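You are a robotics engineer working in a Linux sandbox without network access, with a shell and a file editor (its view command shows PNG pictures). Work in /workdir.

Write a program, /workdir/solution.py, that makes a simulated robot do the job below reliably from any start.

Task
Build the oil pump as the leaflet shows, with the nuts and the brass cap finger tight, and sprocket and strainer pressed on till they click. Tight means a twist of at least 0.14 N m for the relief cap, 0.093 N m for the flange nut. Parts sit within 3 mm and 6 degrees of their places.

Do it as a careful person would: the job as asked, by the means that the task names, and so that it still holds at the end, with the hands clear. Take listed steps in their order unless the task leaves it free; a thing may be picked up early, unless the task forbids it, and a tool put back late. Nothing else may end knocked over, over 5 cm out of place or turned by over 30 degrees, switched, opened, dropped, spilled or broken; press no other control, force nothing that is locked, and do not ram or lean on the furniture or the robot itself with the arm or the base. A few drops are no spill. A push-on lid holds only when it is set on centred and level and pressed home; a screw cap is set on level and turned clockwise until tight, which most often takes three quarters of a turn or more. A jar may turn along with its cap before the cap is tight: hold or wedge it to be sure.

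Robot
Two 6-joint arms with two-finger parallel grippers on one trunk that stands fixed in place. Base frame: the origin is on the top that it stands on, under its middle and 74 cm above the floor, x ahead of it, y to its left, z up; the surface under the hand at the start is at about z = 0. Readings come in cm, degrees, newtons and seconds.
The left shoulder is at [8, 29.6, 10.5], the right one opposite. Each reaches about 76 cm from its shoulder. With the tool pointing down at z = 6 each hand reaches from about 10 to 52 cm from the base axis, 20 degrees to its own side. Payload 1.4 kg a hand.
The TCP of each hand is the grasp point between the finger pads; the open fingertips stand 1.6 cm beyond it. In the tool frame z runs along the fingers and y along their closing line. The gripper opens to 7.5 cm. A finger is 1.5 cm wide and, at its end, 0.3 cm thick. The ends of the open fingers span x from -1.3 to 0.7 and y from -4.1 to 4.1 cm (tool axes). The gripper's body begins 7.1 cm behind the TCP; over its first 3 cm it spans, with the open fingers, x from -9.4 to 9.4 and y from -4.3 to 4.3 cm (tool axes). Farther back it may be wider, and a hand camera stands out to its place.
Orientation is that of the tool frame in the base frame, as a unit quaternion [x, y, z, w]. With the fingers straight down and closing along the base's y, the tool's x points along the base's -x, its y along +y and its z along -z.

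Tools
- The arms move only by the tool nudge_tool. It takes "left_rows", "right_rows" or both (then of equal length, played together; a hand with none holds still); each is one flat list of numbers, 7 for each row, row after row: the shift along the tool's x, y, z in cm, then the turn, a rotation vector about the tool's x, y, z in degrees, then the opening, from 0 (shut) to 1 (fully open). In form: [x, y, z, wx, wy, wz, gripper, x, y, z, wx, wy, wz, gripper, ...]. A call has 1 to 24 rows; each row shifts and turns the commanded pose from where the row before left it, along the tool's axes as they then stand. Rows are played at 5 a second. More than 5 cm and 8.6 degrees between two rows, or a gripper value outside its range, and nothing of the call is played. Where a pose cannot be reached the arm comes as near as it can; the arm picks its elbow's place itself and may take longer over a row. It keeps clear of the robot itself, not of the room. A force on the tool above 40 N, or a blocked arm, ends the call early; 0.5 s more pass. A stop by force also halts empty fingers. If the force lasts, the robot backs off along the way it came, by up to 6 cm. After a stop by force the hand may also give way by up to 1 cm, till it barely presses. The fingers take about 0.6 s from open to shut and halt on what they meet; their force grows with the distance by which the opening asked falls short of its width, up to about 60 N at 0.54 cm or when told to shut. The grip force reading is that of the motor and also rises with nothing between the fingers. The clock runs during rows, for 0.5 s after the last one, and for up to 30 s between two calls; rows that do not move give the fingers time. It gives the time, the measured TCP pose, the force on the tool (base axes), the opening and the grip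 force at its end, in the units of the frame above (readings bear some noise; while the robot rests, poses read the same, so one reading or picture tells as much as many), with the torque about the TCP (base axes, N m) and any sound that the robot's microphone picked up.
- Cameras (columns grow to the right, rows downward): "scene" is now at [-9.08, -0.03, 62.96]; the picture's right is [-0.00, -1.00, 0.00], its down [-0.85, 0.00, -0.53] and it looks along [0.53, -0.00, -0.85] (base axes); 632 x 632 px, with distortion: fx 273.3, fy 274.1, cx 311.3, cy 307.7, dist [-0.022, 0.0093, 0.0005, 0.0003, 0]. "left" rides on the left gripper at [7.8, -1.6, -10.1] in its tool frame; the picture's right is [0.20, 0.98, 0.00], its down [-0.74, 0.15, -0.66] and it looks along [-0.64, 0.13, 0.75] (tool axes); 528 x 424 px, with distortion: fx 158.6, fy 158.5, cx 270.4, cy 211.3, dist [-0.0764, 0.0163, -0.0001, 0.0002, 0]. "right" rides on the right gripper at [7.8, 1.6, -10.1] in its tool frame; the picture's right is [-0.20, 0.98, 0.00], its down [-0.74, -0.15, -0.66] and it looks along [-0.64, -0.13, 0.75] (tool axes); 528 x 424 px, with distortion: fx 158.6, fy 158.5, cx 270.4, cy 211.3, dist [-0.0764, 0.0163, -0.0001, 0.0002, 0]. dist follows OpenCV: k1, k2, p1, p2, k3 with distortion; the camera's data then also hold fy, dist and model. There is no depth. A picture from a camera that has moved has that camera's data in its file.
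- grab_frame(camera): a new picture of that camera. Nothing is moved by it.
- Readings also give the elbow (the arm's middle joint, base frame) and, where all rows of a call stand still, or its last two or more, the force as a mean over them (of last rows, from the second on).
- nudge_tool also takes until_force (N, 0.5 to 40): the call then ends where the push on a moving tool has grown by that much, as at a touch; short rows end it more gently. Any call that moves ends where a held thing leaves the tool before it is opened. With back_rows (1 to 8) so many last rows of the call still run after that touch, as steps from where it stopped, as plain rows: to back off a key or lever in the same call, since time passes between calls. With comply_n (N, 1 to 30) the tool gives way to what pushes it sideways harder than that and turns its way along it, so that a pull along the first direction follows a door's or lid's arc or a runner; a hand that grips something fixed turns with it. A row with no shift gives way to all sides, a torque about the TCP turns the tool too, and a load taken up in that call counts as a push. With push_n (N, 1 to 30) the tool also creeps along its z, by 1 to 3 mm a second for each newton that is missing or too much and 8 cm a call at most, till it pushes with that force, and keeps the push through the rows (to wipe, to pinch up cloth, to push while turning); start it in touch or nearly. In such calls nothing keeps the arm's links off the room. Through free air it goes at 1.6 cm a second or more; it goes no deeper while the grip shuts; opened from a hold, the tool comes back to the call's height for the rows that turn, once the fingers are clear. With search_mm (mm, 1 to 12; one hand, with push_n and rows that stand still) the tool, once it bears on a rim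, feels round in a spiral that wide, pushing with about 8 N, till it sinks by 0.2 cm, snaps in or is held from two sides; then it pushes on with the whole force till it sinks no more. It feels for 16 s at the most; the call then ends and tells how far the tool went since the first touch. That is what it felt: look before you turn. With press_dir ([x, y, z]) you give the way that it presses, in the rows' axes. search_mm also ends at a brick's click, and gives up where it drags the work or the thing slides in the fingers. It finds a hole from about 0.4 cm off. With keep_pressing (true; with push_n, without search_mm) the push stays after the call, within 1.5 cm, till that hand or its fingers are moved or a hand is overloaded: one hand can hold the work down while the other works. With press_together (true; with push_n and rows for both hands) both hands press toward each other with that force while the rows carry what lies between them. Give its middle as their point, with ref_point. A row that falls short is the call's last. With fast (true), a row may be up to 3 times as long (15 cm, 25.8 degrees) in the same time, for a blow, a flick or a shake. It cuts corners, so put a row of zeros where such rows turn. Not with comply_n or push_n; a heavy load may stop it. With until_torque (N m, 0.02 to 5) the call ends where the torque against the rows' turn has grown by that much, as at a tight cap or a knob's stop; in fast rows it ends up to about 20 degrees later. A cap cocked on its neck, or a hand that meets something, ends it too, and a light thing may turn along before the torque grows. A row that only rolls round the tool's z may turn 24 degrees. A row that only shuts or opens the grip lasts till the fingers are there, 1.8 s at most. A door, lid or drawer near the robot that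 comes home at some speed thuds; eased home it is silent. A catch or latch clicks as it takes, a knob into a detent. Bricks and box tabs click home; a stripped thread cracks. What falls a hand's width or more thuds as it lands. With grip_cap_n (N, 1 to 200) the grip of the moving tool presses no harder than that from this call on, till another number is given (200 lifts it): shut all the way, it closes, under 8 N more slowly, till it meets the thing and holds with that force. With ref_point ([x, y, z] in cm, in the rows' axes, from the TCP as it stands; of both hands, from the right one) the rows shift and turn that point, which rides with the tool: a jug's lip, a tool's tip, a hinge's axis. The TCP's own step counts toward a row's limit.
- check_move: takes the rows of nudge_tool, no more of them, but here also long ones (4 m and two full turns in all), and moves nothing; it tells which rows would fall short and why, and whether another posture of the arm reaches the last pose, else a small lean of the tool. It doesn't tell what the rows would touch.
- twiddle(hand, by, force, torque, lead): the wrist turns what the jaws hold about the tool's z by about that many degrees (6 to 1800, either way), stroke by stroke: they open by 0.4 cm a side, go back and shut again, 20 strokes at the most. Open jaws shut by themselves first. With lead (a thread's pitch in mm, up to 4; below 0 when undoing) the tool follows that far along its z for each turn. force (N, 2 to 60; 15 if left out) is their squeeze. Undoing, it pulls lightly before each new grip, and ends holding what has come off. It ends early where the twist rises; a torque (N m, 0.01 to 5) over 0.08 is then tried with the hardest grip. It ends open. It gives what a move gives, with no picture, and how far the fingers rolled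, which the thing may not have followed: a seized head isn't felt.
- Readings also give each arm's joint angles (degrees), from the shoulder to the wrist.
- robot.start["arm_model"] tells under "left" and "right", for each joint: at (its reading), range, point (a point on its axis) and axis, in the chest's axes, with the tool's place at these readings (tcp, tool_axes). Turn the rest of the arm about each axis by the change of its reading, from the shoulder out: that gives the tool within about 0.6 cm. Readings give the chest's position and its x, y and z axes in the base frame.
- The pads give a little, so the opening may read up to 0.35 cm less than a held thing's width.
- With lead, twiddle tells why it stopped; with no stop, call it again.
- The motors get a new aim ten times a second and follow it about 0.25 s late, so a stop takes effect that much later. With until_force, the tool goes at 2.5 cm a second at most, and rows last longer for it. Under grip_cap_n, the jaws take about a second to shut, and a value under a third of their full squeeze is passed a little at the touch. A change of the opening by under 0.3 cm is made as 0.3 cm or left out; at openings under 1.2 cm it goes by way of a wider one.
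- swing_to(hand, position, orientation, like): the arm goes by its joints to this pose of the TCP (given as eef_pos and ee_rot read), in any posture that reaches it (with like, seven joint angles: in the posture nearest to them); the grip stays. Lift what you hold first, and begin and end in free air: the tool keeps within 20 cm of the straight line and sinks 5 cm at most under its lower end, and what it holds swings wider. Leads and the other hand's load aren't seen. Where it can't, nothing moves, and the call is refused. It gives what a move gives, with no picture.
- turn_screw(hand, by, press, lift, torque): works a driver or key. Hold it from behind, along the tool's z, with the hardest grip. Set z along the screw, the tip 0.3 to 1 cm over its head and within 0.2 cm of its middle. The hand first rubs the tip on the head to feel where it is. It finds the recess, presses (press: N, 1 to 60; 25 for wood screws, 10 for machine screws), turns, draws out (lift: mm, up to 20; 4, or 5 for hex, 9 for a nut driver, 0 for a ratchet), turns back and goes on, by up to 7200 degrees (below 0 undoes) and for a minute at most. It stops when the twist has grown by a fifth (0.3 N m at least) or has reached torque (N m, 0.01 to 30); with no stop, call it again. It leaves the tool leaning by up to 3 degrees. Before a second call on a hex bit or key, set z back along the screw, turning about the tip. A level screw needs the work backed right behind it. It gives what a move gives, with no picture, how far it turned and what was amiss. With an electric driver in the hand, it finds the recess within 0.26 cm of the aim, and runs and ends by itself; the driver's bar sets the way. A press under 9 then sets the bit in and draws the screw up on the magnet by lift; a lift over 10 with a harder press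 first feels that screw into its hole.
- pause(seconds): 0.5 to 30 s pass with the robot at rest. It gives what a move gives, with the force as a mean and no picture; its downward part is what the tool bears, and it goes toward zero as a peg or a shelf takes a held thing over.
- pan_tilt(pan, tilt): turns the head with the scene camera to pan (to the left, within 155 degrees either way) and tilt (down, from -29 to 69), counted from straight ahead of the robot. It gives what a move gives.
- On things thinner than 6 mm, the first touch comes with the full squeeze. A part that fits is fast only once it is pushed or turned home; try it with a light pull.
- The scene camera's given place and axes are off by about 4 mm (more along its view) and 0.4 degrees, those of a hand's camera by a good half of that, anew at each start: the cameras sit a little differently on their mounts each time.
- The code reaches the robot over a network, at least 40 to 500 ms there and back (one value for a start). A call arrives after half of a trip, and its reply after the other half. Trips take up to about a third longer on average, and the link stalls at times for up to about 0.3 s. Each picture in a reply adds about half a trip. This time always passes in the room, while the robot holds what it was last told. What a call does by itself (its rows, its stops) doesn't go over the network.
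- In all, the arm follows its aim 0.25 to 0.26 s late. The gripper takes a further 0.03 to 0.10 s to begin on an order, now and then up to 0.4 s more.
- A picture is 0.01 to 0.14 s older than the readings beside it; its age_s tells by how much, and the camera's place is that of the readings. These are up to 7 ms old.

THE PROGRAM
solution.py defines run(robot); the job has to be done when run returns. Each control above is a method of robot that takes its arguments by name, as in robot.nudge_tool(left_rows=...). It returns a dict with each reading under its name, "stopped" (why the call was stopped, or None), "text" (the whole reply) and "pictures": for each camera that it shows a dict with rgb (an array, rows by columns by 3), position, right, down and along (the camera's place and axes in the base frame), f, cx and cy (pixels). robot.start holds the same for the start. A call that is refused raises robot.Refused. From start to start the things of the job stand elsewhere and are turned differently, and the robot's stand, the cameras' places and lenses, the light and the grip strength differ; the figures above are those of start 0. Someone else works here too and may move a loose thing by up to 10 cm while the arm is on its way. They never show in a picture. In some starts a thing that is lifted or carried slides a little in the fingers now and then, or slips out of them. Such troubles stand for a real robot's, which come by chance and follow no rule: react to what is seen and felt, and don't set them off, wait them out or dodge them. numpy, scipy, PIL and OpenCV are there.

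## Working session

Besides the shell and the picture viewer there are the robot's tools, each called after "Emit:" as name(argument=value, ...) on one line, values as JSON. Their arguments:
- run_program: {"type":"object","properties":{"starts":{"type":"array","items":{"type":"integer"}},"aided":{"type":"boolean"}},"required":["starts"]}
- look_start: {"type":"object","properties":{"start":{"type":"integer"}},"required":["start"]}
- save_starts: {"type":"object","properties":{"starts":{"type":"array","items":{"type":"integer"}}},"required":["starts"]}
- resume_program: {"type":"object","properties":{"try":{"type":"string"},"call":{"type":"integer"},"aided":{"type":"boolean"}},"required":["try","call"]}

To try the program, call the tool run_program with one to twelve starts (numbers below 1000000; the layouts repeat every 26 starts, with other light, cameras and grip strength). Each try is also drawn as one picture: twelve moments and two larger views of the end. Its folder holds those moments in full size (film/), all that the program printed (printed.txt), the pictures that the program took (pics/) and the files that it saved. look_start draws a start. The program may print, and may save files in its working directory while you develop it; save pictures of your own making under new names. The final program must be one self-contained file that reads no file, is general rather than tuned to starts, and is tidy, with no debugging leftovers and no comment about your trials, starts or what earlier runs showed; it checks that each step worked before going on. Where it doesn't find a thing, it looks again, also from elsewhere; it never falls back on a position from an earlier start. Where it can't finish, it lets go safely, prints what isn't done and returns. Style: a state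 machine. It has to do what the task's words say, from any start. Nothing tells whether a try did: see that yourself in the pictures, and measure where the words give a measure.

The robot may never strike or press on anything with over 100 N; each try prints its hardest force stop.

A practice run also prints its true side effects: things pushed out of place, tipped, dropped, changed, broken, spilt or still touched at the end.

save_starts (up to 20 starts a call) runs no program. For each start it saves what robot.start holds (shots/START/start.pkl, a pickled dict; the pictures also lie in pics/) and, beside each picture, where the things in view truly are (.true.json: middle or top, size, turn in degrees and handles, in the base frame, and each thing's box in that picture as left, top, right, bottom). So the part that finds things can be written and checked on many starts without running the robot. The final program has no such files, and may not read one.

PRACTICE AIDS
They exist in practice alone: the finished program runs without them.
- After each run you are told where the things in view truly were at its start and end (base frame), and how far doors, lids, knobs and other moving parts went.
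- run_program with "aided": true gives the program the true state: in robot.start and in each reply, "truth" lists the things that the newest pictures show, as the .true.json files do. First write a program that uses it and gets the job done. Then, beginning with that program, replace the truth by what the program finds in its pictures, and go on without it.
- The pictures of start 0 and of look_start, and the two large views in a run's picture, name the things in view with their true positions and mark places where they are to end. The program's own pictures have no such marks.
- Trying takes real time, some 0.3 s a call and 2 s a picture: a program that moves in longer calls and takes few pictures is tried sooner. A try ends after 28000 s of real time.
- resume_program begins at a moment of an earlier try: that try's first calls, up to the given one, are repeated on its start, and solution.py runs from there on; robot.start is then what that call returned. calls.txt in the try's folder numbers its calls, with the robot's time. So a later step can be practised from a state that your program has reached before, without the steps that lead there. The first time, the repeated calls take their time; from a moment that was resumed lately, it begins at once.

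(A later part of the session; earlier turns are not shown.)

```bash
cd /workdir && cat tmp/ev.txt | tail -80 && wc -l src/*.py
```

```text
numpy/_core/fromnumeric.py:3860: RuntimeWarning: Mean of empty slice.
  return _methods._mean(a, axis=axis, dtype=dtype,
numpy/_core/_methods.py:144: RuntimeWarning: invalid value encountered in scalar divide
  ret = ret.dtype.type(ret / rcount)

019_start13: 46/2 MISS short[15 38]t0 FALSE long[15 39]t0s0.71 0.77/0.0 0.80/0.0;
019_start2: 167/2 MISS short[22  0]t133 FALSE short[22  0]t46s0.80 0.93/0.0 0.92/0.0;
020_start52: 54/2 FALSE piston[49 -2]t91s0.38 0.78/0.2 0.06/0.3; 365/1 FALSE short[14 25]t0s0.69 0.82/0.5;
020_start53: 122/1 FALSE piston[30 -7]t90s0.34 0.68/0.3;
020_start59: 42/2 FALSE long[ 54 -13]t131s0.37 0.98/0.2 0.18/0.2; 50/1 FALSE short[ 53 -18]t51s0.53 0.99/0.3;
020_start76: 50/2 FALSE sprocket[50 -8]t0s0.68 1.00/0.9 nan/1.0;
020_start77: 52/2 FALSE piston[49  3]t91s0.36 0.97/0.8 0.25/0.9; 193/2 MISS cover[72  8]t0; 218/1 FALSE piston[ 24 -21]t91s0.40 0.98/0.4 FALSE piston[ 27 -17]t91s0.40 0.97/0.5;
 429 inspections 232 near 3 missed 11 false 1216 s
uncertain [(0.33, 'piston 0.82/0.0 0.79/0.0'), (0.34, 'piston 0.76/0.0 0.74/0.0'), (0.38, 'piston 0.88/0.0 0.85/0.0'), (0.39, 'cover 0.18/0.0 0.90/0.0'), (0.43, 'sprocket 1.00/0.0'), (0.44, 'piston 0.87/0.0 0.96/0.0'), (0.45, 'short 0.96/0.0 0.96/0.0'), (0.46, 'piston 0.75/0.0 0.74/0.0'), (0.46, 'piston 0.92/0.0 0.94/0.0'), (0.46, 'sprocket 0.98/0.0 0.97/0.0'), (0.46, 'sprocket 1.00/0.0'), (0.46, 'sprocket 1.00/0.0 0.98/0.0')]
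    66 src/explore_base.py
   123 src/p1_geom.py
   167 src/p2_solid.py
   202 src/p30_models.py
   118 src/p35_kinds.py
   267 src/p4_view.py
   213 src/p5_find.py
   232 src/p6_arm.py
   100 src/p7_bench.py
   229 src/p8_plan.py
   133 src/p90_lookout.py
   275 src/p91_hands.py
   206 src/p92_job.py
    79 src/x_survey.py
  2410 total
```

```bash
cd /workdir && cat src/p5_find.py
```

```text
# ---------------------------------------------------------------------------
# Finding things in pictures
# ---------------------------------------------------------------------------

CHANCE_SUPPORT, CERTAIN_SUPPORT, CERTAIN_LEAD = 0.3, 0.47, 18
PART_LEVEL, INSPECTED_RADIUS = 1.2, 3.5
COLOURED = (LEAFLET, NUT, CAP, SPRING)
DBG = []


def patches(mask, least):
    """The outlines, in pixels, of the connected patches of a mask."""
    outlines, _ = cv2.findContours(mask.astype(np.uint8), cv2.RETR_LIST, cv2.CHAIN_APPROX_NONE)
    return [outline[:, 0] for outline in outlines if -cv2.contourArea(outline, oriented=True) > least]


def best_fit(solid, poses, view, doubt, pivot=None, others=(), tries=3000):
    """The best fit of a solid near any of some poses."""
    fits = [fit(solid, start, [view], doubt, pivot, others, expected=pose)
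            for pose in poses for start in search(solid, pose, view, doubt, pivot, others, tries, 1 + tries // 1000)]
    return max(fits, key=lambda found: found.support, default=None)


def find_body(view):
    """The pump body's pose, starting from its blue plate, which may show in two pieces."""
    pieces = [view.on_level(outline, PLATE_TOP)[:, :2].astype(np.float32)
              for outline in patches(view.colours[..., 1] < -0.5, 30)]
    plates = []
    for pair in itertools.combinations_with_replacement([p for p in pieces if np.abs(p).max() < 90], 2):
        middle, sides, angle = cv2.minAreaRect(np.vstack(pair))
        plate = shift(*middle, 0) @ turn_z(angle + 90 * (sides[0] < sides[1]))
        plates.append((length(np.subtract((max(sides), min(sides)), PLATE_SIZE)), plate))
    poses = [plate @ turn_z(angle) @ shift(-PLATE_MIDDLE[0], -PLATE_MIDDLE[1], 0)
             for misfit, plate in sorted(plates, key=lambda entry: entry[0])[:2] if misfit < 4 for angle in (0, 180)]
    found = best_fit(BODY, poses, view, (0.8, 0.8, 0.01, 0.01, 0.01, 4))
    return found.pose if found and found.support > 0.5 else None


def find_leaflet(view, body):
    """The pose of the leaflet: a light sheet somewhere behind the pump, with darker things all round it."""
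    greyer, _, lighter = np.moveaxis(view.colours, -1, 0)
    votes = cv2.blur(np.where((greyer > 0.05) & (lighter > -0.1), 1, -1).astype(np.float32) * view.usable, (5, 5))
    foot, head = (ring[:2] for ring in LEAFLET_SHEET.rings())
    across, up = (share[:, None] for share in combinations(*[np.r_[-0.06, np.linspace(0.04, 0.96, 14), 1.06]] * 2))
    points = foot[0] + across * (foot[1] - foot[0]) + up * (head[0] - foot[0])
    weights = np.where(np.maximum(np.abs(across - 0.5), np.abs(up - 0.5)) < 0.5, 1, -2)
    x, y, heading = combinations(np.arange(-20, 21, 1.5), np.arange(6, 30, 1.5), np.arange(-20, 21, 4))
    poses = body @ shift(x, y, 0) @ turn_z(heading)
    best = np.argmax(view.sample(view.project(apply(poses, points)), votes) @ weights)
    found = best_fit(LEAFLET, [poses[best]], view, (1.0, 1.0, 0.6, 0.4, 0.4, 3), others=[(BODY, body)])
    foot = view.on_level([view.project(found.pose[:3, 3])], 0)[0]
    return shift(foot) @ turn_z(bearing(found.pose[:3, 0])) if found.support > 0.65 else None


def resting_pivot(solid, pose):
    """A level frame in the middle of a part; if the part lies, x runs along it."""
    return shift(apply(pose, solid.middle)) @ turn_z(bearing(pose[:3, 2]))


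def resting_doubt(kind, pose, place, heading):
    if 20 < tilt_of(pose) < 160:
        return covariance((place, place, 0.12, 3, 4, heading))
    return covariance((place, place, 0.06, 0.3, 0.3, heading if kind.period else 0.1))


def landings(view, pixel, kind, pose, shapes):
    """The shifts that take a resting pose along the line of sight through a pixel onto the bench or onto a shape."""
    middle = apply(pose, kind.solid.middle)
    heights = np.arange(0, PLATE_TOP + 0.2 if kind.colour == GREY else STUD_TOP + 0.2, 0.1)
    feet = view.on_level([pixel], heights[:, None] + middle[2]) - middle[2] * UP
    sunk = np.any([solid.contains(apply(inverse(place), feet + 0.05 * UP)) for solid, place in shapes], 0)
    borne = np.any([solid.contains(apply(inverse(place), feet - 0.06 * UP)) for solid, place in shapes], 0)
    return shift(feet[(heights == 0) | (borne & ~sunk)] - middle * (1, 1, 0))


def nudged(view, solid, pose, pixels):
    """A pose, moved on its level so that the solid moves by some pixels in the view."""
    middle = apply(pose, solid.middle)
    return shift(view.on_level([view.project(middle) + pixels], middle[2])[0] - middle) @ pose


def match_silhouette(view, solid, pose, votes, centre):
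    """The greatest sum of votes, which lie round a centre, under a solid's silhouette, and the pose that gives it."""
    polygons = view.polygons(solid, pose) or [np.zeros((1, 1, 2), np.int32)]
    left, top, wide, high = cv2.boundingRect(np.vstack(polygons))
    if max(wide, high) > len(votes):
        return 0.0, pose
    template = np.zeros((high, wide), np.float32)
    for polygon in polygons:
        cv2.fillConvexPoly(template, polygon - (left, top), 1)
    skip = np.maximum((len(votes) - np.array([wide, high])) // 2 - len(votes) // 6, 0)
    sums = cv2.matchTemplate(votes[skip[1]:len(votes) - skip[1], skip[0]:len(votes) - skip[0]], template, cv2.TM_CCORR)
    _, best, _, place = cv2.minMaxLoc(sums)
    return best, nudged(view, solid, pose, centre - len(votes) // 2 + skip + place - (left, top))


def centred(view, solid, pose, centre):
    pixels = view.project(apply(pose, solid.corners))
    return nudged(view, solid, pose, centre - (pixels.min(0) + pixels.max(0)) / 2)


def guesses(view, blob, unseen, kinds, shapes):
    """Kinds and poses whose silhouette is like a blob of pixels, each with how like it is, up to 1."""
    left, top, wide, high = cv2.boundingRect(blob.astype(np.uint8))
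    centre, size = np.array([left + wide // 2, top + high // 2]), max(wide, high) * 3 // 2 + 6
    found = []
    for kind in kinds:
        own = blob & (view.foreground == kind.colour)
        if np.sum(~grown(~own, 1)) < 0.1 * blob.sum():
            continue
        votes = np.where(own, 1, np.where(unseen | (view.foreground >= 0), -0.1, -1)).astype(np.float32)
        votes = cv2.getRectSubPix(votes, (2 * size + 1,) * 2, centre.astype(float))
        for poses in (landing @ group for group in kind.resting_poses
                      for landing in landings(view, centre, kind, group[0], shapes)):
            matches = [match_silhouette(view, kind.solid, centred(view, kind.solid, pose, centre), votes, centre)
                       for pose in poses]
            least = 0.75 * max(total for total, _ in matches)
            sums, poses = zip(*(match_silhouette(view, kind.solid, pose, votes, centre) if total > least else (total, pose)
                                for total, pose in matches))
            picked = []
            for k in np.argsort(sums)[::-1]:
                if sums[k] > 0.88 * max(sums) and all(abs(wrap(k - other, len(sums))) > 1 for other in picked):
                    picked.append(k)
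            found += [(sums[k] / own.sum(), kind, poses[k]) for k in picked[:8]]
    best = max((guess[0] for guess in found), default=0)
    return [guess for guess in found if guess[0] > 0.7 * best > 0]


def identify(views, blob, unseen, kinds, shapes):
    """The part that best explains a blob in the first view and the edges there in all of them, or None."""
    options = [(-np.inf, None)]
    for likeness, kind, pose in guesses(views[0], blob, unseen, kinds, shapes):
        solid, pivot = kind.solid, resting_pivot(kind.solid, pose)
        first = best_fit(solid, [pose], views[0], resting_doubt(kind, pose, 0.15 + solid.radius / 20, 8), pivot, shapes, 1000)
        fits = [first] + [best_fit(solid, [first.pose], view, resting_doubt(kind, pose, 0.2, 2), pivot, shapes, 300)
                          for view in views[1:] if first.support > CHANCE_SUPPORT]
        count = sum(found.count for found in fits)
        support = sum(found.support * found.count for found in fits) / (count + 1)
        merit = likeness ** 2 * (support - CHANCE_SUPPORT) * count * solid.spacing
        DBG.append((kind.name, round(float(tilt_of(pose))), round(float(likeness), 2), [round(f.support, 2) for f in fits], count, round(float(merit), 1)))
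        if support > 0.45 - 0.2 * likeness:
            options.append((merit * (1.0 if round(tilt_of(pose)) == kind.tilts[0] else 0.9),
                            Thing(solid, first.pose, kind, support, support > CERTAIN_SUPPORT)))
    return max(options, key=lambda option: option[0])[1]


def tell_gears_apart(views, gear, kinds, shapes):
    """Which gear it is and which way round it lies: only the lengths of the shaft's ends tell."""
    flipped = gear.pose @ shift(0, 0, GEAR_WHEEL.low + GEAR_WHEEL.high) @ turn_x(180)
    twins = [(kind, pose) for kind in (LONG, SHORT) for pose in (gear.pose, flipped)
             if kind in kinds and min(abs(tilt_of(pose) - tilt) for tilt in kind.tilts) < 22]
    if len(twins) < 2:
        return gear
    pivot, scores = resting_pivot(*gear.shape), np.zeros(len(twins))
    for view in views:
        seen = best_fit(gear.solid, [gear.pose], view, resting_doubt(gear.kind, gear.pose, 0.2, 2), pivot, shapes, 1000)
        fits = [fit(kind.solid, seen.pose @ inverse(gear.pose) @ pose, [view], (0.1, 0.1, 0.1, 2, 2, 2), pivot, shapes,
                    (2, 1.5, 1.5)) for kind, pose in twins]
        scores += [(found.support - CERTAIN_SUPPORT) * found.count for found in fits]
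    kind, pose = twins[scores.argmax()]
    return Thing(kind.solid, pose, kind, gear.support, gear.certain and np.diff(np.sort(scores))[-1] > CERTAIN_LEAD)


def hidden_by(view, shapes, margin):
    """The pixels that show some shapes or come within a margin of them."""
    nudges = shift(*circle(margin, corners=4).T, 0)
    return grown(view.covered_by([(solid, nudge @ pose) for solid, pose in shapes for nudge in nudges]), 2)


def blind_spots(view, fixtures, margin):
    """The pixels in which no loose part would stand out; before grey things brass and red ones do."""
    body = next(pose for solid, pose in fixtures if solid is BODY)
    warmer = cv2.GaussianBlur(view.colours[..., 1], (0, 0), 1)
    grey = [(BODY_BUT_BLUE if solid is BODY else solid, pose) for solid, pose in fixtures if solid not in COLOURED]
    return ((view.usable == 0) | np.any(np.abs(apply(inverse(body), view.places(0))[..., :2]) > BENCH_TOP, -1)
            | hidden_by(view, [(solid, pose) for solid, pose in fixtures if solid in COLOURED], margin)
            | hidden_by(view, grey, margin) & ~grown(warmer > 0.65, 1)
            | hidden_by(view, [(BODY, body)], margin) & grown(warmer < -0.27, 1))


def blobs(view, unseen):
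    """Yields the blobs that stand out from the bench and have the size of parts, each with its place."""
    mask = grown(~grown(unseen | (view.foreground < 0), 1), 1)
    _, labels, stats, centres = cv2.connectedComponentsWithStats(mask.astype(np.uint8))
    for label in 1 + np.argsort(-stats[1:, cv2.CC_STAT_AREA]):
        place = view.on_level([centres[label]], PART_LEVEL)[0]
        distance, depth = length(place - view.eye), (place - view.eye) @ view.pose[:3, 2]
        if 1.2 < stats[label, cv2.CC_STAT_AREA] * depth ** 3 / distance / np.prod(view.focal) < 250:
            yield labels == label, place


def blob_at(view, unseen, place):
    """The largest blob that reaches to near a place, or None."""
    near = np.linalg.norm(view.places(PART_LEVEL)[..., :2] - place[:2], axis=-1) < INSPECTED_RADIUS
    return next((blob for blob, _ in blobs(view, unseen) if np.any(blob & near)), None)


def find_parts(views, place, kinds, fixtures):
    """The parts that lie near a place, going by the blobs in the first of the views."""
    parts, shapes = [], list(fixtures)
    unseen = blind_spots(views[0], shapes, 0.3)
    for _ in range(6):
        blob = blob_at(views[0], unseen, place)
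        if blob is None:
            break
        DBG.append(None)
        part = identify(views, blob, unseen, kinds, shapes)
        if part:
            parts.append(tell_gears_apart(views, part, kinds, shapes) if part.kind in (LONG, SHORT) else part)
            shapes.append(parts[-1].shape)
            blob = grown(views[0].covered_by(shapes[-1:]), 4)
        unseen |= blob
    return parts
```

```bash
cd /workdir && cat src/p90_lookout.py src/p91_hands.py
```

```text
# ---------------------------------------------------------------------------
# Looking: from the head for leads, then from a hand to tell what lies there
# ---------------------------------------------------------------------------

HEAD_TILT = 54
MOST_VIEWS = 4
RACKS = ((LARGE_RACK, shift(-26.06, 4.06, 0)), (SMALL_RACK, shift(26.0, 4.3, 0)))


class Lookout:
    def __init__(self, robot, bench):
        self.robot, self.bench = robot, bench
        self.leads, self.visited = [], []

    def overview(self, pan):
        self.robot.pan_tilt(pan=pan, tilt=HEAD_TILT)
        view = View(self.robot.grab_frame(camera="scene")["pictures"]["scene"])
        for arm in self.bench.arms:
            view.leave_out(*arm.balls_at(arm.joints, FULL_OPENING))
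        return view

    def find_fixtures(self):
        """Finds the pump body, the racks that flank it and the leaflet, with the arms swung aside if need be."""
        bench = self.bench
        for swing, pan in itertools.product((0, -35, 30), (20, -20, 55)):
            for arm in bench.arms:
                arm.follow([PARKED + (swing, 0, 0, 0, 0, 0)])
            body = find_body(self.overview(pan))
            view = self.overview(pan if body is None else bearing(body[:3, 3]))
            body = find_body(view)
            leaflet = None if body is None else find_leaflet(view, body)
            if leaflet is not None:
                bench.body = Thing(BODY, body)
                bench.fixed += [bench.body, Thing(LEAFLET, leaflet, leeway=0.7)]
                bench.fixed += [Thing(rack, body @ pose, leeway=0.2) for rack, pose in RACKS]
                bench.bounds.append(Thing(BACK_WALL, body))
                return
        raise Setback("the pump body and the leaflet are not to be seen")

    def look(self, arm, bearings_within=28.0):
        """A view from a hand, which takes its bearings from the pump body if that is near."""
        view, body = arm.look(), self.bench.body
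        if length(view.eye - body.middle) < bearings_within:
            carried = [(arm.load.solid, arm.load_pose)] if arm.load else []
            arm.take_bearings(view, body.pose, self.bench.shapes(body) + carried)
        return view

    def face(self, point, arms, used=()):
        """Brings a hand's camera before a point; gives its arm, or None if no arm gets there."""
        for arm, tool in itertools.islice(viewpoints(self.bench, point, arms, used), 0, 12, 4):
            arm.opening = FULL_OPENING
            try:
                self.bench.travel(arm, tool)
                return arm
            except NoWay:
                continue
        return None

    def walk_round_body(self, arm):
        """Lets an arm take its bearings from three sides."""
        eyes = []
        while len(eyes) < 3 and self.face(self.bench.body.middle, [arm], eyes):
            eyes.append(self.look(arm, np.inf).eye)

    def fixtures(self):
        return [thing.shape for thing in self.bench.fixed + self.bench.feet]

    def note_leads(self, view, reach):
        """Notes the places of blobs that no known thing explains; gives the mask of what is hidden."""
        unseen = blind_spots(view, self.fixtures(), 0.6) | hidden_by(view, [thing.shape for thing in self.bench.loose], 1.2)
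        self.leads += [place for _, place in blobs(view, unseen)
                       if self.bench.in_workplace(place) and length(place - view.eye) < reach]
        return unseen

    def inspect(self, place, arms, kinds):
        """Finds out anew what lies at a place. Gives the arm that looked, and the parts."""
        self.visited.append(place)
        arm = self.face(place, arms)
        if arm is None:
            return None, []
        view, parts = self.look(arm), []
        self.refit_racks(view, place)
        if blob_at(view, blind_spots(view, self.fixtures(), 0.3), place) is not None:
            parts = self.make_out(arm, [view], place, [kind for kind in KINDS if kind in kinds])
        self.bench.loose = parts + [thing for thing in self.bench.loose if length((thing.middle - place)[:2]) > 2
                                    and all(length(thing.middle - part.middle) > 2.2 for part in parts)]
        self.note_leads(view, 35)
        return arm, parts

    def make_out(self, arm, views, place, kinds):
        """Looks from a second side, and from more while in doubt, to tell the parts at a place."""
        findings = []
        for turn_ in range(MOST_VIEWS):
            if turn_ != 1 and self.face(place, [arm], [view.eye for view in views]):
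                views.append(self.look(arm))
            first = turn_ % len(views)
            parts = find_parts(views[first:] + views[:first], place, kinds, self.fixtures())
            findings += [parts] * bool(parts)
            if (parts and parts[0].certain) or (turn_ and not findings):
                return parts
        return findings[-1]

    def refit_racks(self, view, place):
        for thing in self.bench.fixed:
            if thing.solid in (LARGE_RACK, SMALL_RACK) and length(thing.middle - place) < thing.solid.radius + 8:
                found = best_fit(thing.solid, [thing.pose], view, (0.5, 0.5, 0.02, 0.02, 0.02, 0.7),
                                 others=self.bench.shapes(thing), tries=1000)
                if found.support > 0.5 and found.count > 60:
                    thing.pose = found.pose

    def missing(self, kinds):
        """Those of the kinds, some of which may be listed more than once, that are not known to lie about."""
        return Counter(kinds) - Counter(thing.kind for thing in self.bench.loose)

    def search(self, kinds):
        """Follows up all leads, and then looks over the whole workplace, till parts of these kinds are known."""
        bench = self.bench
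        bench.park()
        self.leads, self.visited = [], []
        view = self.overview(bearing(bench.body.middle))
        unseen = self.note_leads(view, np.inf)
        sweep = apply(bench.body.pose, np.column_stack(combinations(np.arange(-48, 49, 16), (-26, -12, 2, 16), [PART_LEVEL])))
        hidden = view.sample(view.project(sweep), cv2.blur(unseen.astype(np.float32), (41, 41)))
        sweep = list(sweep[np.argsort(-hidden)])
        sweep[10:10] = [thing.middle for thing in sorted(bench.loose, key=lambda thing: thing.support)]
        while self.missing(kinds) and sweep:
            self.leads = [lead for lead in self.leads
                          if all(length((lead - place)[:2]) > 2.5 for place in self.visited)
                          and all(length((lead - thing.middle)[:2]) > max(2.0, thing.solid.radius * 0.7)
                                  for thing in bench.loose)]
            last = self.visited[-1] if self.visited else bench.body.middle
            self.inspect(min(self.leads, key=lambda lead: length(lead - last)) if self.leads else sweep.pop(0),
                         bench.arms, kinds)
# ---------------------------------------------------------------------------
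# Handling: taking, setting down, setting in, pressing and screwing
# ---------------------------------------------------------------------------

HOVER, EMPTY_GRIP = 0.3, 0.25
GUIDED_DEPTH, HEIGHT_TOLERANCE = 0.25, 0.22
FEELING_FORCE, SLIDING_FORCE = 12.0, 3.0
RUNNING_SQUEEZE, RUNNING_TORQUE, FULL_SQUEEZE = 25, 0.15, 60
# Shifts (cm) and turns with which a part that does not go in is tried again.
PECKS = ((0, 0, 0), (0, 0, 1), (0.15, 0, -1), (-0.08, 0.13, 2), (-0.08, -0.13, 0.5),
         (0.15, 0.26, 0), (-0.3, 0, 0), (0.15, -0.26, 0))


class Fitter:
    def __init__(self, bench, lookout):
        self.bench, self.lookout = bench, lookout

    def find_again(self, arm, thing, view):
        """Finds a part anew in a near view; gives the frame and the doubt with which it was looked for."""
        pivot = resting_pivot(*thing.shape)
        doubt = resting_doubt(thing.kind, thing.pose, 0.3, 3) + np.diag(np.diag(arm.doubt_about(pivot)) * (0, 0, 1, 1, 1, 0))
        found = best_fit(thing.solid, [thing.pose], view, doubt, pivot, self.bench.shapes(thing))
        if found.support < 0.6 * thing.support:
            raise Setback(f"the {thing.kind.name} is no longer where it was seen")
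        thing.pose = found.pose
        return pivot, doubt

    def slide(self, thing, touch):
        """Slides a part over the bench under the tips of the shut fingers."""
        arm, way = touch.arm, (touch.target - thing.pose)[:3, 3]
        arm.opening = touch.opening
        self.bench.travel(arm, LIFT @ thing.pose @ touch.tool)
        arm.move(shift(0, 0, HOVER) @ thing.pose @ touch.tool, pace=1)
        arm.settle(shift(0, 0, HOVER) @ thing.pose @ touch.tool, 0.15, 3)
        for _ in range(3):
            arm.bear_down(FINGERTIP, SLIDING_FORCE)
        arm.move(shift(way) @ arm.goal, pace=0.5)
        thing.pose = touch.target
        arm.relax()
        arm.move(LIFT @ arm.goal, pace=1)

    def take(self, thing, grasp):
        """Goes in to a part with two looks on the way, grips it and lifts it."""
        arm = grasp.arm
        arm.opening = grasp.opening
        self.bench.travel(arm, backed_off(thing.pose @ grasp.tool))
        far = arm.look()
        pivot, doubt = self.find_again(arm, thing, far)
        arm.move(backed_off(thing.pose @ grasp.tool, 1.2), pace=1.5)
        thing.pose = fit(*thing.shape, [far, arm.look()], doubt + covariance((0, 0, 0.12, 0, 0, 0)),
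                         pivot, self.bench.shapes(thing), (3, 2, 1.5, 1.5)).pose
        self.grip(thing, grasp, unit(far.eye - thing.middle))
        self.bench.loose.remove(thing)
        arm.move(LIFT @ arm.goal, pace=1)

    def grip(self, thing, grasp, line_of_sight):
        """Shuts the hand on a part; where it meets a wider place lower down, the part is nearer than it seemed."""
        arm = grasp.arm
        for nearer in (0, 0.25, 0.25):
            if nearer:
                arm.set_opening(grasp.opening)
                thing.pose = shift(nearer * line_of_sight) @ thing.pose
            arm.move(thing.pose @ grasp.tool, pace=1)
            arm.settle(thing.pose @ grasp.tool, 0.07, 3)
            arm.set_opening(0, grip_cap_n=thing.kind.squeeze)
            if arm.width - grasp.width < 0.15:
                break
        if not -0.32 < arm.width - grasp.width < 0.15:
            raise Setback(f"the grip on the {thing.kind.name} reads {arm.width} cm instead of {grasp.width} cm")
        pads = pad_point(0.25)
        slip = apply(inverse(arm.pose) @ thing.pose @ grasp.tool, pads) - pads
        thing.pose = shift(slip * (1, 0, 1)) @ inverse(grasp.tool)
        arm.load = thing

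    def regrip(self, thing):
        """Takes hold again of a part that stands in its seat. Gives the grasp."""
        errands = (Errand(thing.pose[None], sure=sure) for sure in (True, False))
        grasp = next(filter(None, (choose_grasp(self.bench, thing, errand, self.bench.arms) for errand in errands)), None)
        if grasp is None:
            raise Setback(f"no hand has room to grip the {thing.kind.name} again")
        arm = grasp.arm
        arm.opening = grasp.opening
        self.bench.travel(arm, backed_off(thing.pose @ grasp.tool))
        self.lookout.look(arm)
        arm.settle(backed_off(thing.pose @ grasp.tool), 0.15, 2)
        self.grip(thing, grasp, UP)
        self.bench.fixed.remove(thing)
        return grasp

    def look_at_load(self, arm, view):
        """Finds how the part sits in the fingers, where it may have slid or swung round."""
        if arm.width < EMPTY_GRIP:
            raise Setback(f"the {arm.load.kind.name} has slipped out")
        tool = view.pose @ inverse(arm.mount)
        solid, pose, pads = arm.load.solid, tool @ arm.load.pose, tool @ shift(pad_point(0.25))
        spin, others = 1.0 if arm.load.kind.period else 0.3, self.bench.shapes()
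        found = fit(solid, pose, [view], (0.1, 0.03, 0.07, 0.3, 1, spin), pads, others, (3, 2, 1.5, 1.5))
        for swings in ((0,), (-14, 14, -28, 28)):
            poses = pads @ turn_y(np.array(swings)) @ inverse(pads) @ pose
            slid = best_fit(solid, poses, view, (0.25, 0.03, 0.25, 0.5, 5, 2 * spin), pads, others, 1500)
            found = slid if slid.support > max(found.support + 0.08, 0.45) else found
        arm.load.pose = inverse(tool) @ found.pose

    def bring(self, arm, pose):
        """Brings the part in the hand to a pose nearby."""
        tool = pose @ inverse(arm.load.pose)
        arm.move(tool, pace=1.5)
        arm.settle(tool, point=arm.load.pose[:3, 3])

    def lower(self, arm, pose, lag=0.9):
        """Lets the part in the hand down, straight through a pose, till the hand trails its goal by lag."""
        for _ in range(14):
            trailing = (arm.pose - arm.goal)[:3, 3]
            if trailing[2] > lag or length(trailing) > 1.2:
                return
            miss = pose[:3, 3] - arm.load_pose[:3, 3]
            in_the_air = trailing[2] < lag / 2 and length(trailing) < 0.8 and miss[2] < 0.1
            arm.move(shift(*miss[:2] * in_the_air / 2, -lag / 2) @ arm.goal)
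        raise Setback(f"the {arm.load.kind.name} met nothing on its way down")

    def push(self, arm, step, limit):
        """Bears down on the part, harder whenever it does not give, up to a limit or till it clicks."""
        force = 5.0
        for _ in range(25):
            before = arm.pose[2, 3]
            arm.bear_down(arm.load.pose[:3, 3], force)
            force += 3 * (before - arm.pose[2, 3] < 0.2)
            if force > limit or (step.clicks and arm.heard_click):
                break
        arm.bear_down(arm.load.pose[:3, 3], 2)

    def seen_height(self, arm):
        """How high the part's foot is, going by a picture of it and the pump body, since the arm bends under load."""
        view, body = arm.look(), self.bench.body
        found = fit(BODY, body.pose, [view], (0.15, 0.15, 0.15, 0.6, 0.6, 0.6), shift(arm.pose[:3, 3]),
                    self.bench.shapes(body) + [(arm.load.solid, arm.load_pose)], (5, 4, 3, 2, 1.5, 1.5))
        if found.support > 0.45 and found.count > 40:
            view.pose = body.pose @ inverse(found.pose) @ view.pose
        self.look_at_load(arm, view)
        return (view.pose @ inverse(arm.mount) @ arm.load.pose)[2, 3]

    def let_go(self, arm, thing, width):
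        """Opens the hand as far as there is room and draws it back."""
        opening = free_opening(self.bench, arm, arm.pose, width, thing) or width + 0.6
        arm.load = None
        arm.set_opening(min(opening, width + 1.2))
        self.draw_back(arm)

    def draw_back(self, arm, rise=STAND_OFF):
        """Takes the hand away along its fingers, or else upward, as far as the arm allows."""
        for share in (1, 0.6, 0.3):
            for pose in (backed_off(arm.goal, rise * share), shift(0, 0, rise * share) @ arm.goal)[bool(arm.load):]:
                if ease(arm.joints_at(pose)) > 0:
                    return arm.move(pose, pace=1)

    def set_down(self, grasp):
        """Lays the part in the hand on the bench: as planned or, if it has slid too far for that, as it hangs."""
        arm, thing, pose = grasp.arm, grasp.arm.load, grasp.target
        joints = arm.joints_at(pose @ inverse(thing.pose))
        if not (ease(joints) > 2 and self.bench.clearance(arm, joints, grasp.width)[0] > -0.1):
            pose = pose @ grasp.tool @ thing.pose
            pose = shift(0, 0, -apply(pose, thing.solid.corners)[:, 2].min()) @ pose
        self.bench.travel(arm, shift(0, 0, 1.0) @ pose @ inverse(thing.pose))
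        self.look_at_load(arm, arm.look())
        self.bring(arm, shift(0, 0, HOVER) @ pose)
        self.lower(arm, pose, 0.5)
        arm.relax()
        thing.pose = pose
        self.bench.loose.append(thing)
        self.let_go(arm, thing, arm.width)

    def set_in(self, arm, step, seat):
        """Sets the part in the hand onto its seat."""
        def above(height):
            return shift(0, 0, height - step.home) @ seat

        self.bench.travel(arm, above(step.clear + 0.8) @ inverse(arm.load.pose))
        self.look_at_load(arm, self.lookout.look(arm))
        arm.heard_click = False
        if step.clear > step.mouth:
            self.bring(arm, above(step.clear + HOVER))
        for tries, (x, y, spin) in enumerate(PECKS):
            mouth = shift(x, y, 0) @ above(step.mouth) @ turn_z(spin * (8 if step.kind is SHORT else 0.5))
            self.bring(arm, shift(0, 0, HOVER) @ mouth)
            self.look_at_load(arm, self.lookout.look(arm))
            arm.settle(shift(0, 0, HOVER) @ mouth @ inverse(arm.load.pose), point=arm.load.pose[:3, 3])
            self.lower(arm, mouth)
            height = self.seen_height(arm)
            for guided in (False, True):
                if height > step.rest + HEIGHT_TOLERANCE / 2 and (height < step.mouth - GUIDED_DEPTH) == guided:
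                    self.push(arm, step, step.force if guided else min(step.force, FEELING_FORCE + 2 * tries))
                    height = self.seen_height(arm)
            if height < step.rest + HEIGHT_TOLERANCE and (not step.pitch or self.start_thread(arm)):
                return
        raise Setback(f"the {step.kind.name} does not go in")

    def start_thread(self, arm):
        """Gives the part in the hand its first turn under a light push; tells whether it then stands a light pull."""
        arm.bear_down(arm.load.pose[:3, 3], 6)
        arm.move(*(turn_about(arm.load_pose[:3, 3], -angle * UP) @ arm.goal for angle in np.linspace(0, FIRST_TURN, 12)))
        arm.relax()
        low = arm.pose
        arm.move(shift(0, 0, 1.4) @ low, pace=0.5)
        held = arm.pose[2, 3] - low[2, 3] < 0.7
        if held:
            arm.move(low, pace=0.5)
        return held

    def see_seated(self, arm, thing, *other_poses):
        """The fit of a part on its seat, seen from where the hand is, or None if it does not show."""
        doubt = (0.05, 0.05, 0.25, 0.5, 0.5, min(thing.kind.period / 5, 3 if thing.kind is LID else 15) + 0.01)
        view = self.lookout.look(arm)
        found = best_fit(thing.solid, [thing.pose, *other_poses], view, doubt, others=self.bench.shapes(thing), tries=1500)
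        return found if found.support > 0.42 and found.count > 25 else None

    def look_over(self, arm, thing, seat):
        """The lowest fit of a part on its seat, seen from other sides too unless it shows at home; or None."""
        fits, eyes = [], []
        while arm:
            fits += filter(None, [self.see_seated(arm, thing, shift(0, 0, seat[2, 3] - thing.pose[2, 3]) @ thing.pose)])
            eyes.append(apply(arm.pose, arm.mount[:3, 3]))
            enough = len(eyes) > 3 or any(found.pose[2, 3] < seat[2, 3] + HEIGHT_TOLERANCE for found in fits)
            arm = None if enough else self.lookout.face(thing.middle, self.bench.arms, eyes)
        return min(fits, key=lambda found: found.pose[2, 3], default=None)

    def screw(self, step, thing, seat):
        """Runs a part down its thread, stroke by stroke, and tightens it. Gives the grasp that did it."""
        grasp, least, most = choose_turning(self.bench, thing, seat)
        arm, sweep = grasp.arm, min((most - least - 10) // 60 * 60, 180)
        first, last = (least + most + sweep) / 2, (least + most - sweep) / 2

        def tool(heading, rise):
            return shift(0, 0, rise) @ seat @ turn_z(heading) @ grasp.tool

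        def swing(start, end, rise, pace, **options):
            arm.move(*tool(np.linspace(start, end, int(abs(end - start) / pace) + 2)[1:], rise), **options)

        def look():
            seen = straying(thing.pose, (self.see_seated(arm, thing) or thing).pose)
            thing.pose = thing.pose @ shift(0, 0, seen[2]) @ turn_z(seen[5] * (abs(seen[5]) > 10))

        def on_flats():
            return first + 5 - (first + 5 - bearing((inverse(seat) @ thing.pose)[:3, 0])) % 60

        arm.opening, slowly = grasp.opening, False
        self.bench.travel(arm, tool(on_flats(), TURNING_STAND_OFF))
        look()
        arm.move(tool(on_flats(), TURNING_STAND_OFF))
        for stroke in range(int(12 * 360 / sweep)):
            start, rise = on_flats(), max(thing.pose[2, 3] - step.home, 0.0)
            arm.move(tool(start, rise), pace=1)
            arm.settle(tool(start, rise), 0.12, 2)
            arm.set_opening(0, grip_cap_n=FULL_SQUEEZE if slowly else RUNNING_SQUEEZE)
            if not 0.85 * grasp.width < arm.width < 1.35 * grasp.width:
                raise Setback(f"the {step.kind.name} is not on its thread")
            try:
                if slowly:
                    swing(start, last, rise - 0.1, 4, until_torque=step.torque)
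                else:
                    swing(start, last, rise - 0.3, 22, fast=True, until_torque=RUNNING_TORQUE)
                slowly |= rise < step.pitch / 4
            except Tightened:
                if slowly:
                    thing.pose = shift(0, 0, rise) @ seat @ turn_z(straying(tool(0, 0), arm.pose)[5])
                    self.let_go(arm, thing, grasp.opening - 0.6)
                    return grasp
                slowly = True
            end = last + wrap(difference(tool(last, 0), arm.pose)[5] - 90) + 90
            thing.pose = shift(0, 0, rise - step.pitch * (start - end) / 360) @ seat @ turn_z(end)
            arm.opening = grasp.opening
            arm.move(tool(end, rise), tool(end, rise))
            swing(end, on_flats(), rise, 22, fast=True)
            if slowly or stroke % 2:
                look()
        raise Setback(f"the {step.kind.name} does not get tight")
```

```bash
cd /workdir && cat src/p92_job.py src/p35_kinds.py
```

```text
# ---------------------------------------------------------------------------
# The state machine
# ---------------------------------------------------------------------------

SETBACKS_ALLOWED = 9


class State(Enum):
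    GET_READY = auto()
    SEARCH = auto()
    INSPECT = auto()
    SLIDE = auto()
    TAKE = auto()
    SET_DOWN = auto()
    SET_IN = auto()
    PRESS = auto()
    LET_GO = auto()
    SCREW = auto()
    CHECK = auto()
    REGRIP = auto()
    RECOVER = auto()
    FINISH = auto()
    DONE = auto()


class Job:
    """Each state has a method of its name that does its work and gives the next state."""

    def __init__(self, robot):
        readings = dict(robot.start)
        self.robot = robot
        self.bench = Bench([Arm(robot, readings, name) for name in SIDE])
        self.lookout = Lookout(robot, self.bench)
        self.fitter = Fitter(self.bench, self.lookout)
        self.to_do = list(STEPS)
        self.thing = self.grasp = self.taken_from = self.seat = None
        self.fastened = False

    def run(self):
        state = State.GET_READY
        while state is not State.DONE and self.bench.setbacks < 2 * SETBACKS_ALLOWED:
            try:
                state = getattr(self, state.name.lower())()
            except (Setback, self.robot.Refused, np.linalg.LinAlgError, cv2.error) as trouble:
                print(f"Setback in {state.name}: {trouble}")
                self.bench.setbacks += 1
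                state = State.RECOVER
        print("Not done: " + ", ".join(step.kind.name for step in self.to_do) if self.to_do else "The pump is built.")

    @property
    def step(self):
        return self.to_do[0]

    @property
    def arm(self):
        return self.grasp.arm

    def seats(self):
        """The poses in which the step's part may end."""
        body, headings = self.bench.body.pose, np.array(ALL_ROUND)
        if self.step.kind is LID:
            headings = np.zeros(1)
        elif self.step.kind is SHORT:
            mate = next(thing for thing in self.bench.fixed if thing.kind is LONG)
            headings = np.arange(SHORT.period / 2, 360, SHORT.period) - bearing((inverse(body) @ mate.pose)[:3, 0])
        return body @ shift(*self.step.place, self.step.home) @ turn_z(headings)

    def kinds_to_do(self):
        return [step.kind for step in self.to_do]

    def plans(self, things, arms):
        """Yields things, each with a grasp or None: one that takes it to its seat, or to a better place on the bench."""
        for sure, choose, thing in itertools.product((True, False), (choose_grasp, choose_relay), things):
            if not (sure and choose is choose_relay and self.bench.setbacks > SETBACKS_ALLOWED / 2):
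                yield thing, choose(self.bench, thing, Errand(self.seats(), self.step.stations, sure), arms)
        for thing in things:
            yield thing, choose_slide(self.bench, thing, arms)

    def plan(self, things, arms):
        """The first plan that works out for any of the things that is of the step's kind."""
        things = [thing for thing in things if thing.kind is self.step.kind]
        return next(((thing, grasp) for thing, grasp in self.plans(things, arms) if grasp), (None, None))

    def is_in_seat(self):
        """Whether the part that the hand holds, or held till just now, is guided by its seat."""
        foot = self.arm.load_pose[:3, 3]
        return length((foot - self.seats()[0, :3, 3])[:2]) < 0.7 and foot[2] < self.step.mouth - GUIDED_DEPTH

    def get_ready(self):
        for arm in self.bench.arms:
            heading = turn_z(arm.joints[0] * arm.side)
            over_bench = shift(*arm_root(arm.side)[:2], 13) @ heading @ shift(17, 0, 0) @ turn_y(5) @ POINTING_DOWN
            arm.follow([joints_for(arm.side, over_bench)])
            arm.find_camera()
            arm.follow([np.r_[arm.aim[0], DRAWN_IN[1:]], PARKED])
        self.lookout.find_fixtures()
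        for arm in self.bench.arms:
            self.lookout.walk_round_body(arm)
        return State.SEARCH

    def search(self):
        if self.lookout.missing([self.step.kind]):
            self.lookout.search(self.kinds_to_do())
        if self.lookout.missing([self.step.kind]):
            self.bench.setbacks += SETBACKS_ALLOWED // 3
            raise Setback(f"the {self.step.kind.name} is not to be found")
        return State.INSPECT

    def inspect(self):
        things = sorted((thing for thing in self.bench.loose if thing.kind is self.step.kind),
                        key=lambda thing: -thing.support)
        thing, grasp = self.plan(things, self.bench.arms)
        arm, parts = self.lookout.inspect((thing or things[0]).middle, [grasp.arm] if grasp else self.bench.arms,
                                          self.kinds_to_do())
        self.thing, self.grasp = self.plan(parts, [arm])
        if self.grasp is None:
            raise Setback(f"there is no {self.step.kind.name} to be gripped where it was seen")
        return State.TAKE if self.grasp.width else State.SLIDE

    def slide(self):
        self.fitter.slide(self.thing, self.grasp)
        self.bench.setbacks += 1
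        return State.SEARCH

    def take(self):
        self.taken_from = self.thing.pose
        self.fitter.take(self.thing, self.grasp)
        for_seat = length(self.grasp.target[:3, 3] - self.seats()[0, :3, 3]) < 0.1
        return State.SET_IN if for_seat else State.SET_DOWN

    def set_down(self):
        self.fitter.set_down(self.grasp)
        self.bench.setbacks += 1
        return State.SEARCH if self.bench.setbacks <= SETBACKS_ALLOWED else State.FINISH

    def set_in(self):
        self.seat, self.fastened = self.grasp.target, False
        self.fitter.set_in(self.arm, self.step, self.seat)
        return State.PRESS if self.step.clicks and not self.arm.heard_click else State.LET_GO

    def press(self):
        self.fitter.push(self.arm, self.step, self.step.force)
        return State.LET_GO

    def let_go(self):
        self.fastened |= self.step.clicks and self.arm.heard_click
        self.arm.relax()
        left = straying(self.seat, self.arm.load_pose)
        self.thing.pose = self.seat @ shift(0, 0, max(left[2], 0)) @ turn_z(left[5])
        self.bench.fixed.append(self.thing)
        self.fitter.let_go(self.arm, self.thing, self.grasp.width)
        return State.SCREW if self.step.pitch else State.CHECK

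    def screw(self):
        self.grasp = self.fitter.screw(self.step, self.thing, self.seat)
        self.fastened = True
        return State.CHECK

    def check(self):
        step, found = self.step, self.fitter.look_over(self.arm, self.thing, self.seat)
        if found:
            self.thing.pose = self.seat @ shift(0, 0, max(found.pose[2, 3] - step.home, 0)) @ turn_z(straying(self.seat, found.pose)[5])
        elif not self.fastened:
            self.lookout.search(self.kinds_to_do())
            if step.kind not in self.lookout.missing(self.kinds_to_do()):
                self.bench.fixed.remove(self.thing)
                raise Setback(f"the {step.kind.name} has come off its seat")
        if self.thing.pose[2, 3] > step.home + HEIGHT_TOLERANCE or ((step.pitch or step.clicks) and not self.fastened):
            self.bench.setbacks += 2
            return State.FINISH if self.bench.setbacks > SETBACKS_ALLOWED else State.SCREW if step.pitch else State.REGRIP
        self.thing.pose[2, 3] = step.home
        self.to_do.pop(0)
        self.thing, self.bench.setbacks = None, 0
        return State.SEARCH if self.to_do else State.FINISH

    def regrip(self):
        self.grasp = self.fitter.regrip(self.thing)
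        self.arm.heard_click = False
        return State.PRESS

    def recover(self):
        if self.bench.body is None:
            return State.GET_READY if self.bench.setbacks < 3 else State.DONE
        for arm in self.bench.arms:
            if arm.load and self.is_in_seat():
                return State.LET_GO
            if not arm.is_parked:
                arm.relax()
                if arm.load is None or arm.width < EMPTY_GRIP:
                    arm.load = None
                    arm.set_opening(arm.width + 1.0)
                self.fitter.draw_back(arm)
            if arm.load:
                self.grasp.target = choose_place(self.bench, self.grasp, self.taken_from)
                return State.SET_DOWN
        if not self.to_do or self.bench.setbacks > SETBACKS_ALLOWED:
            return State.FINISH
        return State.CHECK if self.thing in self.bench.fixed else State.SEARCH

    def finish(self):
        self.bench.park()
        return State.DONE


def run(robot):
    Job(robot).run()
# ---------------------------------------------------------------------------
# The parts: where each may be gripped, and where it belongs
# ---------------------------------------------------------------------------

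ALL_ROUND = tuple(range(0, 360, 15))
FLATS, CORNERS = ALL_ROUND[::4], ALL_ROUND[2::4]
FIRST_TURN = 75


@dataclass
class Hold:
    """A place to grip a part: its height and width there, how well it serves, and from which sides."""
    height: float
    width: float
    merit: float = 0.0
    sides: tuple = ALL_ROUND
    offset: float = 0.0


GREY, BRASS, RED = range(3)


@dataclass(eq=False)
class Kind:
    """A kind of part, with the tilts at which it can lie.

    It looks the same after each turn by period, or after any turn if that is 0. A grip that leans
    away from its axis by more than lean is not sure to stand a push.
    """
    name: str
    solid: Solid
    period: float
    tilts: tuple
    holds: tuple
    colour: int = GREY
    squeeze: float = 60.0
    lean: float = 30.0

    @cached_property
    def resting_poses(self):
        """For each tilt, poses of all headings with the part's middle over the origin."""
        groups = []
        for tilt in self.tilts:
            headings = np.arange(0, 360 if tilt % 180 else self.period or 1, 12)
            poses = turn_z(headings) @ turn_y(tilt) @ turn_z(self.period / 2) @ shift(-self.solid.middle)
            groups.append(shift(0, 0, -apply(poses[0], self.solid.corners)[:, 2].min()) @ poses)
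        return groups


LONG = Kind("long shaft gear", LONG_GEAR, 36, (0, 90, 109), (Hold(5.3, 1.4), Hold(6.6, 1.0, -0.5), Hold(2.4, 3.7, -3)), lean=40)
SHORT = Kind("short shaft gear", SHORT_GEAR, 36, (0, 49, 90, 133), (Hold(4.35, 1.4), Hold(2.9, 3.7, -3)))
LID = Kind("pump cover", COVER, 360, (0, 180), tuple(Hold(1.65, 2.35, -abs(x), (0, 180), x) for x in (0, 1.2, -1.2)))
FLANGE_NUT = Kind("flange nut", NUT, 60, (0, 100, 180), (Hold(0.98, 1.29, 0, FLATS), Hold(0.98, 1.49, -4, CORNERS)), BRASS, 40)
RELIEF_PISTON = Kind("relief piston", PISTON, 0, (0, 90), (Hold(3.7, 0.6), Hold(1.5, 1.36, -2)))
RELIEF_SPRING = Kind("relief spring", SPRING, 0, (0, 90), (Hold(2.1, 1.2), Hold(1.3, 1.2, -1)), RED, 20)
RELIEF_CAP = Kind("relief cap", CAP, 60, (0, 90, 180), (Hold(1.9, 2.63, 0, FLATS), Hold(1.9, 3.04, -4, CORNERS)), BRASS)
DRIVE = Kind("drive sprocket", SPROCKET, 20, (0, 180), (Hold(1.1, 2.16),), lean=40)
FILTER = Kind("oil strainer", STRAINER, 0, (76, 88, 180), (Hold(6.95, 4.8), Hold(3.4, 1.6, -2)), lean=55)
KINDS = (LONG, SHORT, LID, FLANGE_NUT, RELIEF_PISTON, RELIEF_SPRING, RELIEF_CAP, DRIVE, FILTER)


@dataclass(eq=False)
class Step:
    """A step of the leaflet.

    With its foot above clear the part touches nothing, below mouth it is guided, and at rest it
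    needs a click or turning to get home. force is the most that it is pushed with (N). A thread
    has a pitch (cm) and is turned till its twist has grown by torque (N m).
    """
    kind: Kind
    place: tuple
    clear: float
    mouth: float
    rest: float
    home: float
    force: float = 8.0
    clicks: bool = False
    pitch: float = 0.0
    torque: float = 0.0

    @property
    def stations(self):
        """The poses beside its seat, in the seat's frame, that the part has to be brought to."""
        return shift(0, 0, self.clear + 0.8 - self.home), turn_z(-FIRST_TURN * bool(self.pitch))


STEPS = (Step(LONG, SHAFTS[0], 4.8, 3.4, 1.2, 1.2, 14),
         Step(SHORT, SHAFTS[1], 4.8, 3.4, 1.2, 1.2, 14),
         Step(LID, (0, 0), 8.6, 7.0, 4.8, 4.8, 14),
         *(Step(FLANGE_NUT, stud, 6.95, 6.95, 6.35, 5.6, pitch=0.125, torque=0.2) for stud in STUDS),
         Step(RELIEF_PISTON, VALVE, 5.57, 5.57, 2.6, 2.6, 26),
         Step(RELIEF_SPRING, VALVE, 6.8, 6.8, 4.6, 4.6, 5),
         Step(RELIEF_CAP, VALVE, 7.3, 5.7, 5.5, 4.83, pitch=0.15, torque=0.3),
         Step(DRIVE, SHAFTS[0], 8.6, 8.6, 7.2, 7.1, 34, clicks=True),
         Step(FILTER, PORT, 4.8, 4.8, 3.45, 3.3, 34, clicks=True))


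@dataclass(eq=False)
class Thing:
    """Something on the bench, which the arms keep leeway from; while it is carried, its pose is in the tool frame."""
    solid: Solid
    pose: np.ndarray
    kind: Kind = None
    support: float = 1.0
    certain: bool = True
    leeway: float = 0.0

    @property
    def middle(self):
        return apply(self.pose, self.solid.middle)

    @property
    def shape(self):
        return self.solid, self.pose

    def balls(self):
        points = self.solid.points[np.linspace(0, len(self.solid.points) - 1, 40).astype(int)]
        return np.c_[apply(self.pose, points), np.zeros(len(points))]
```

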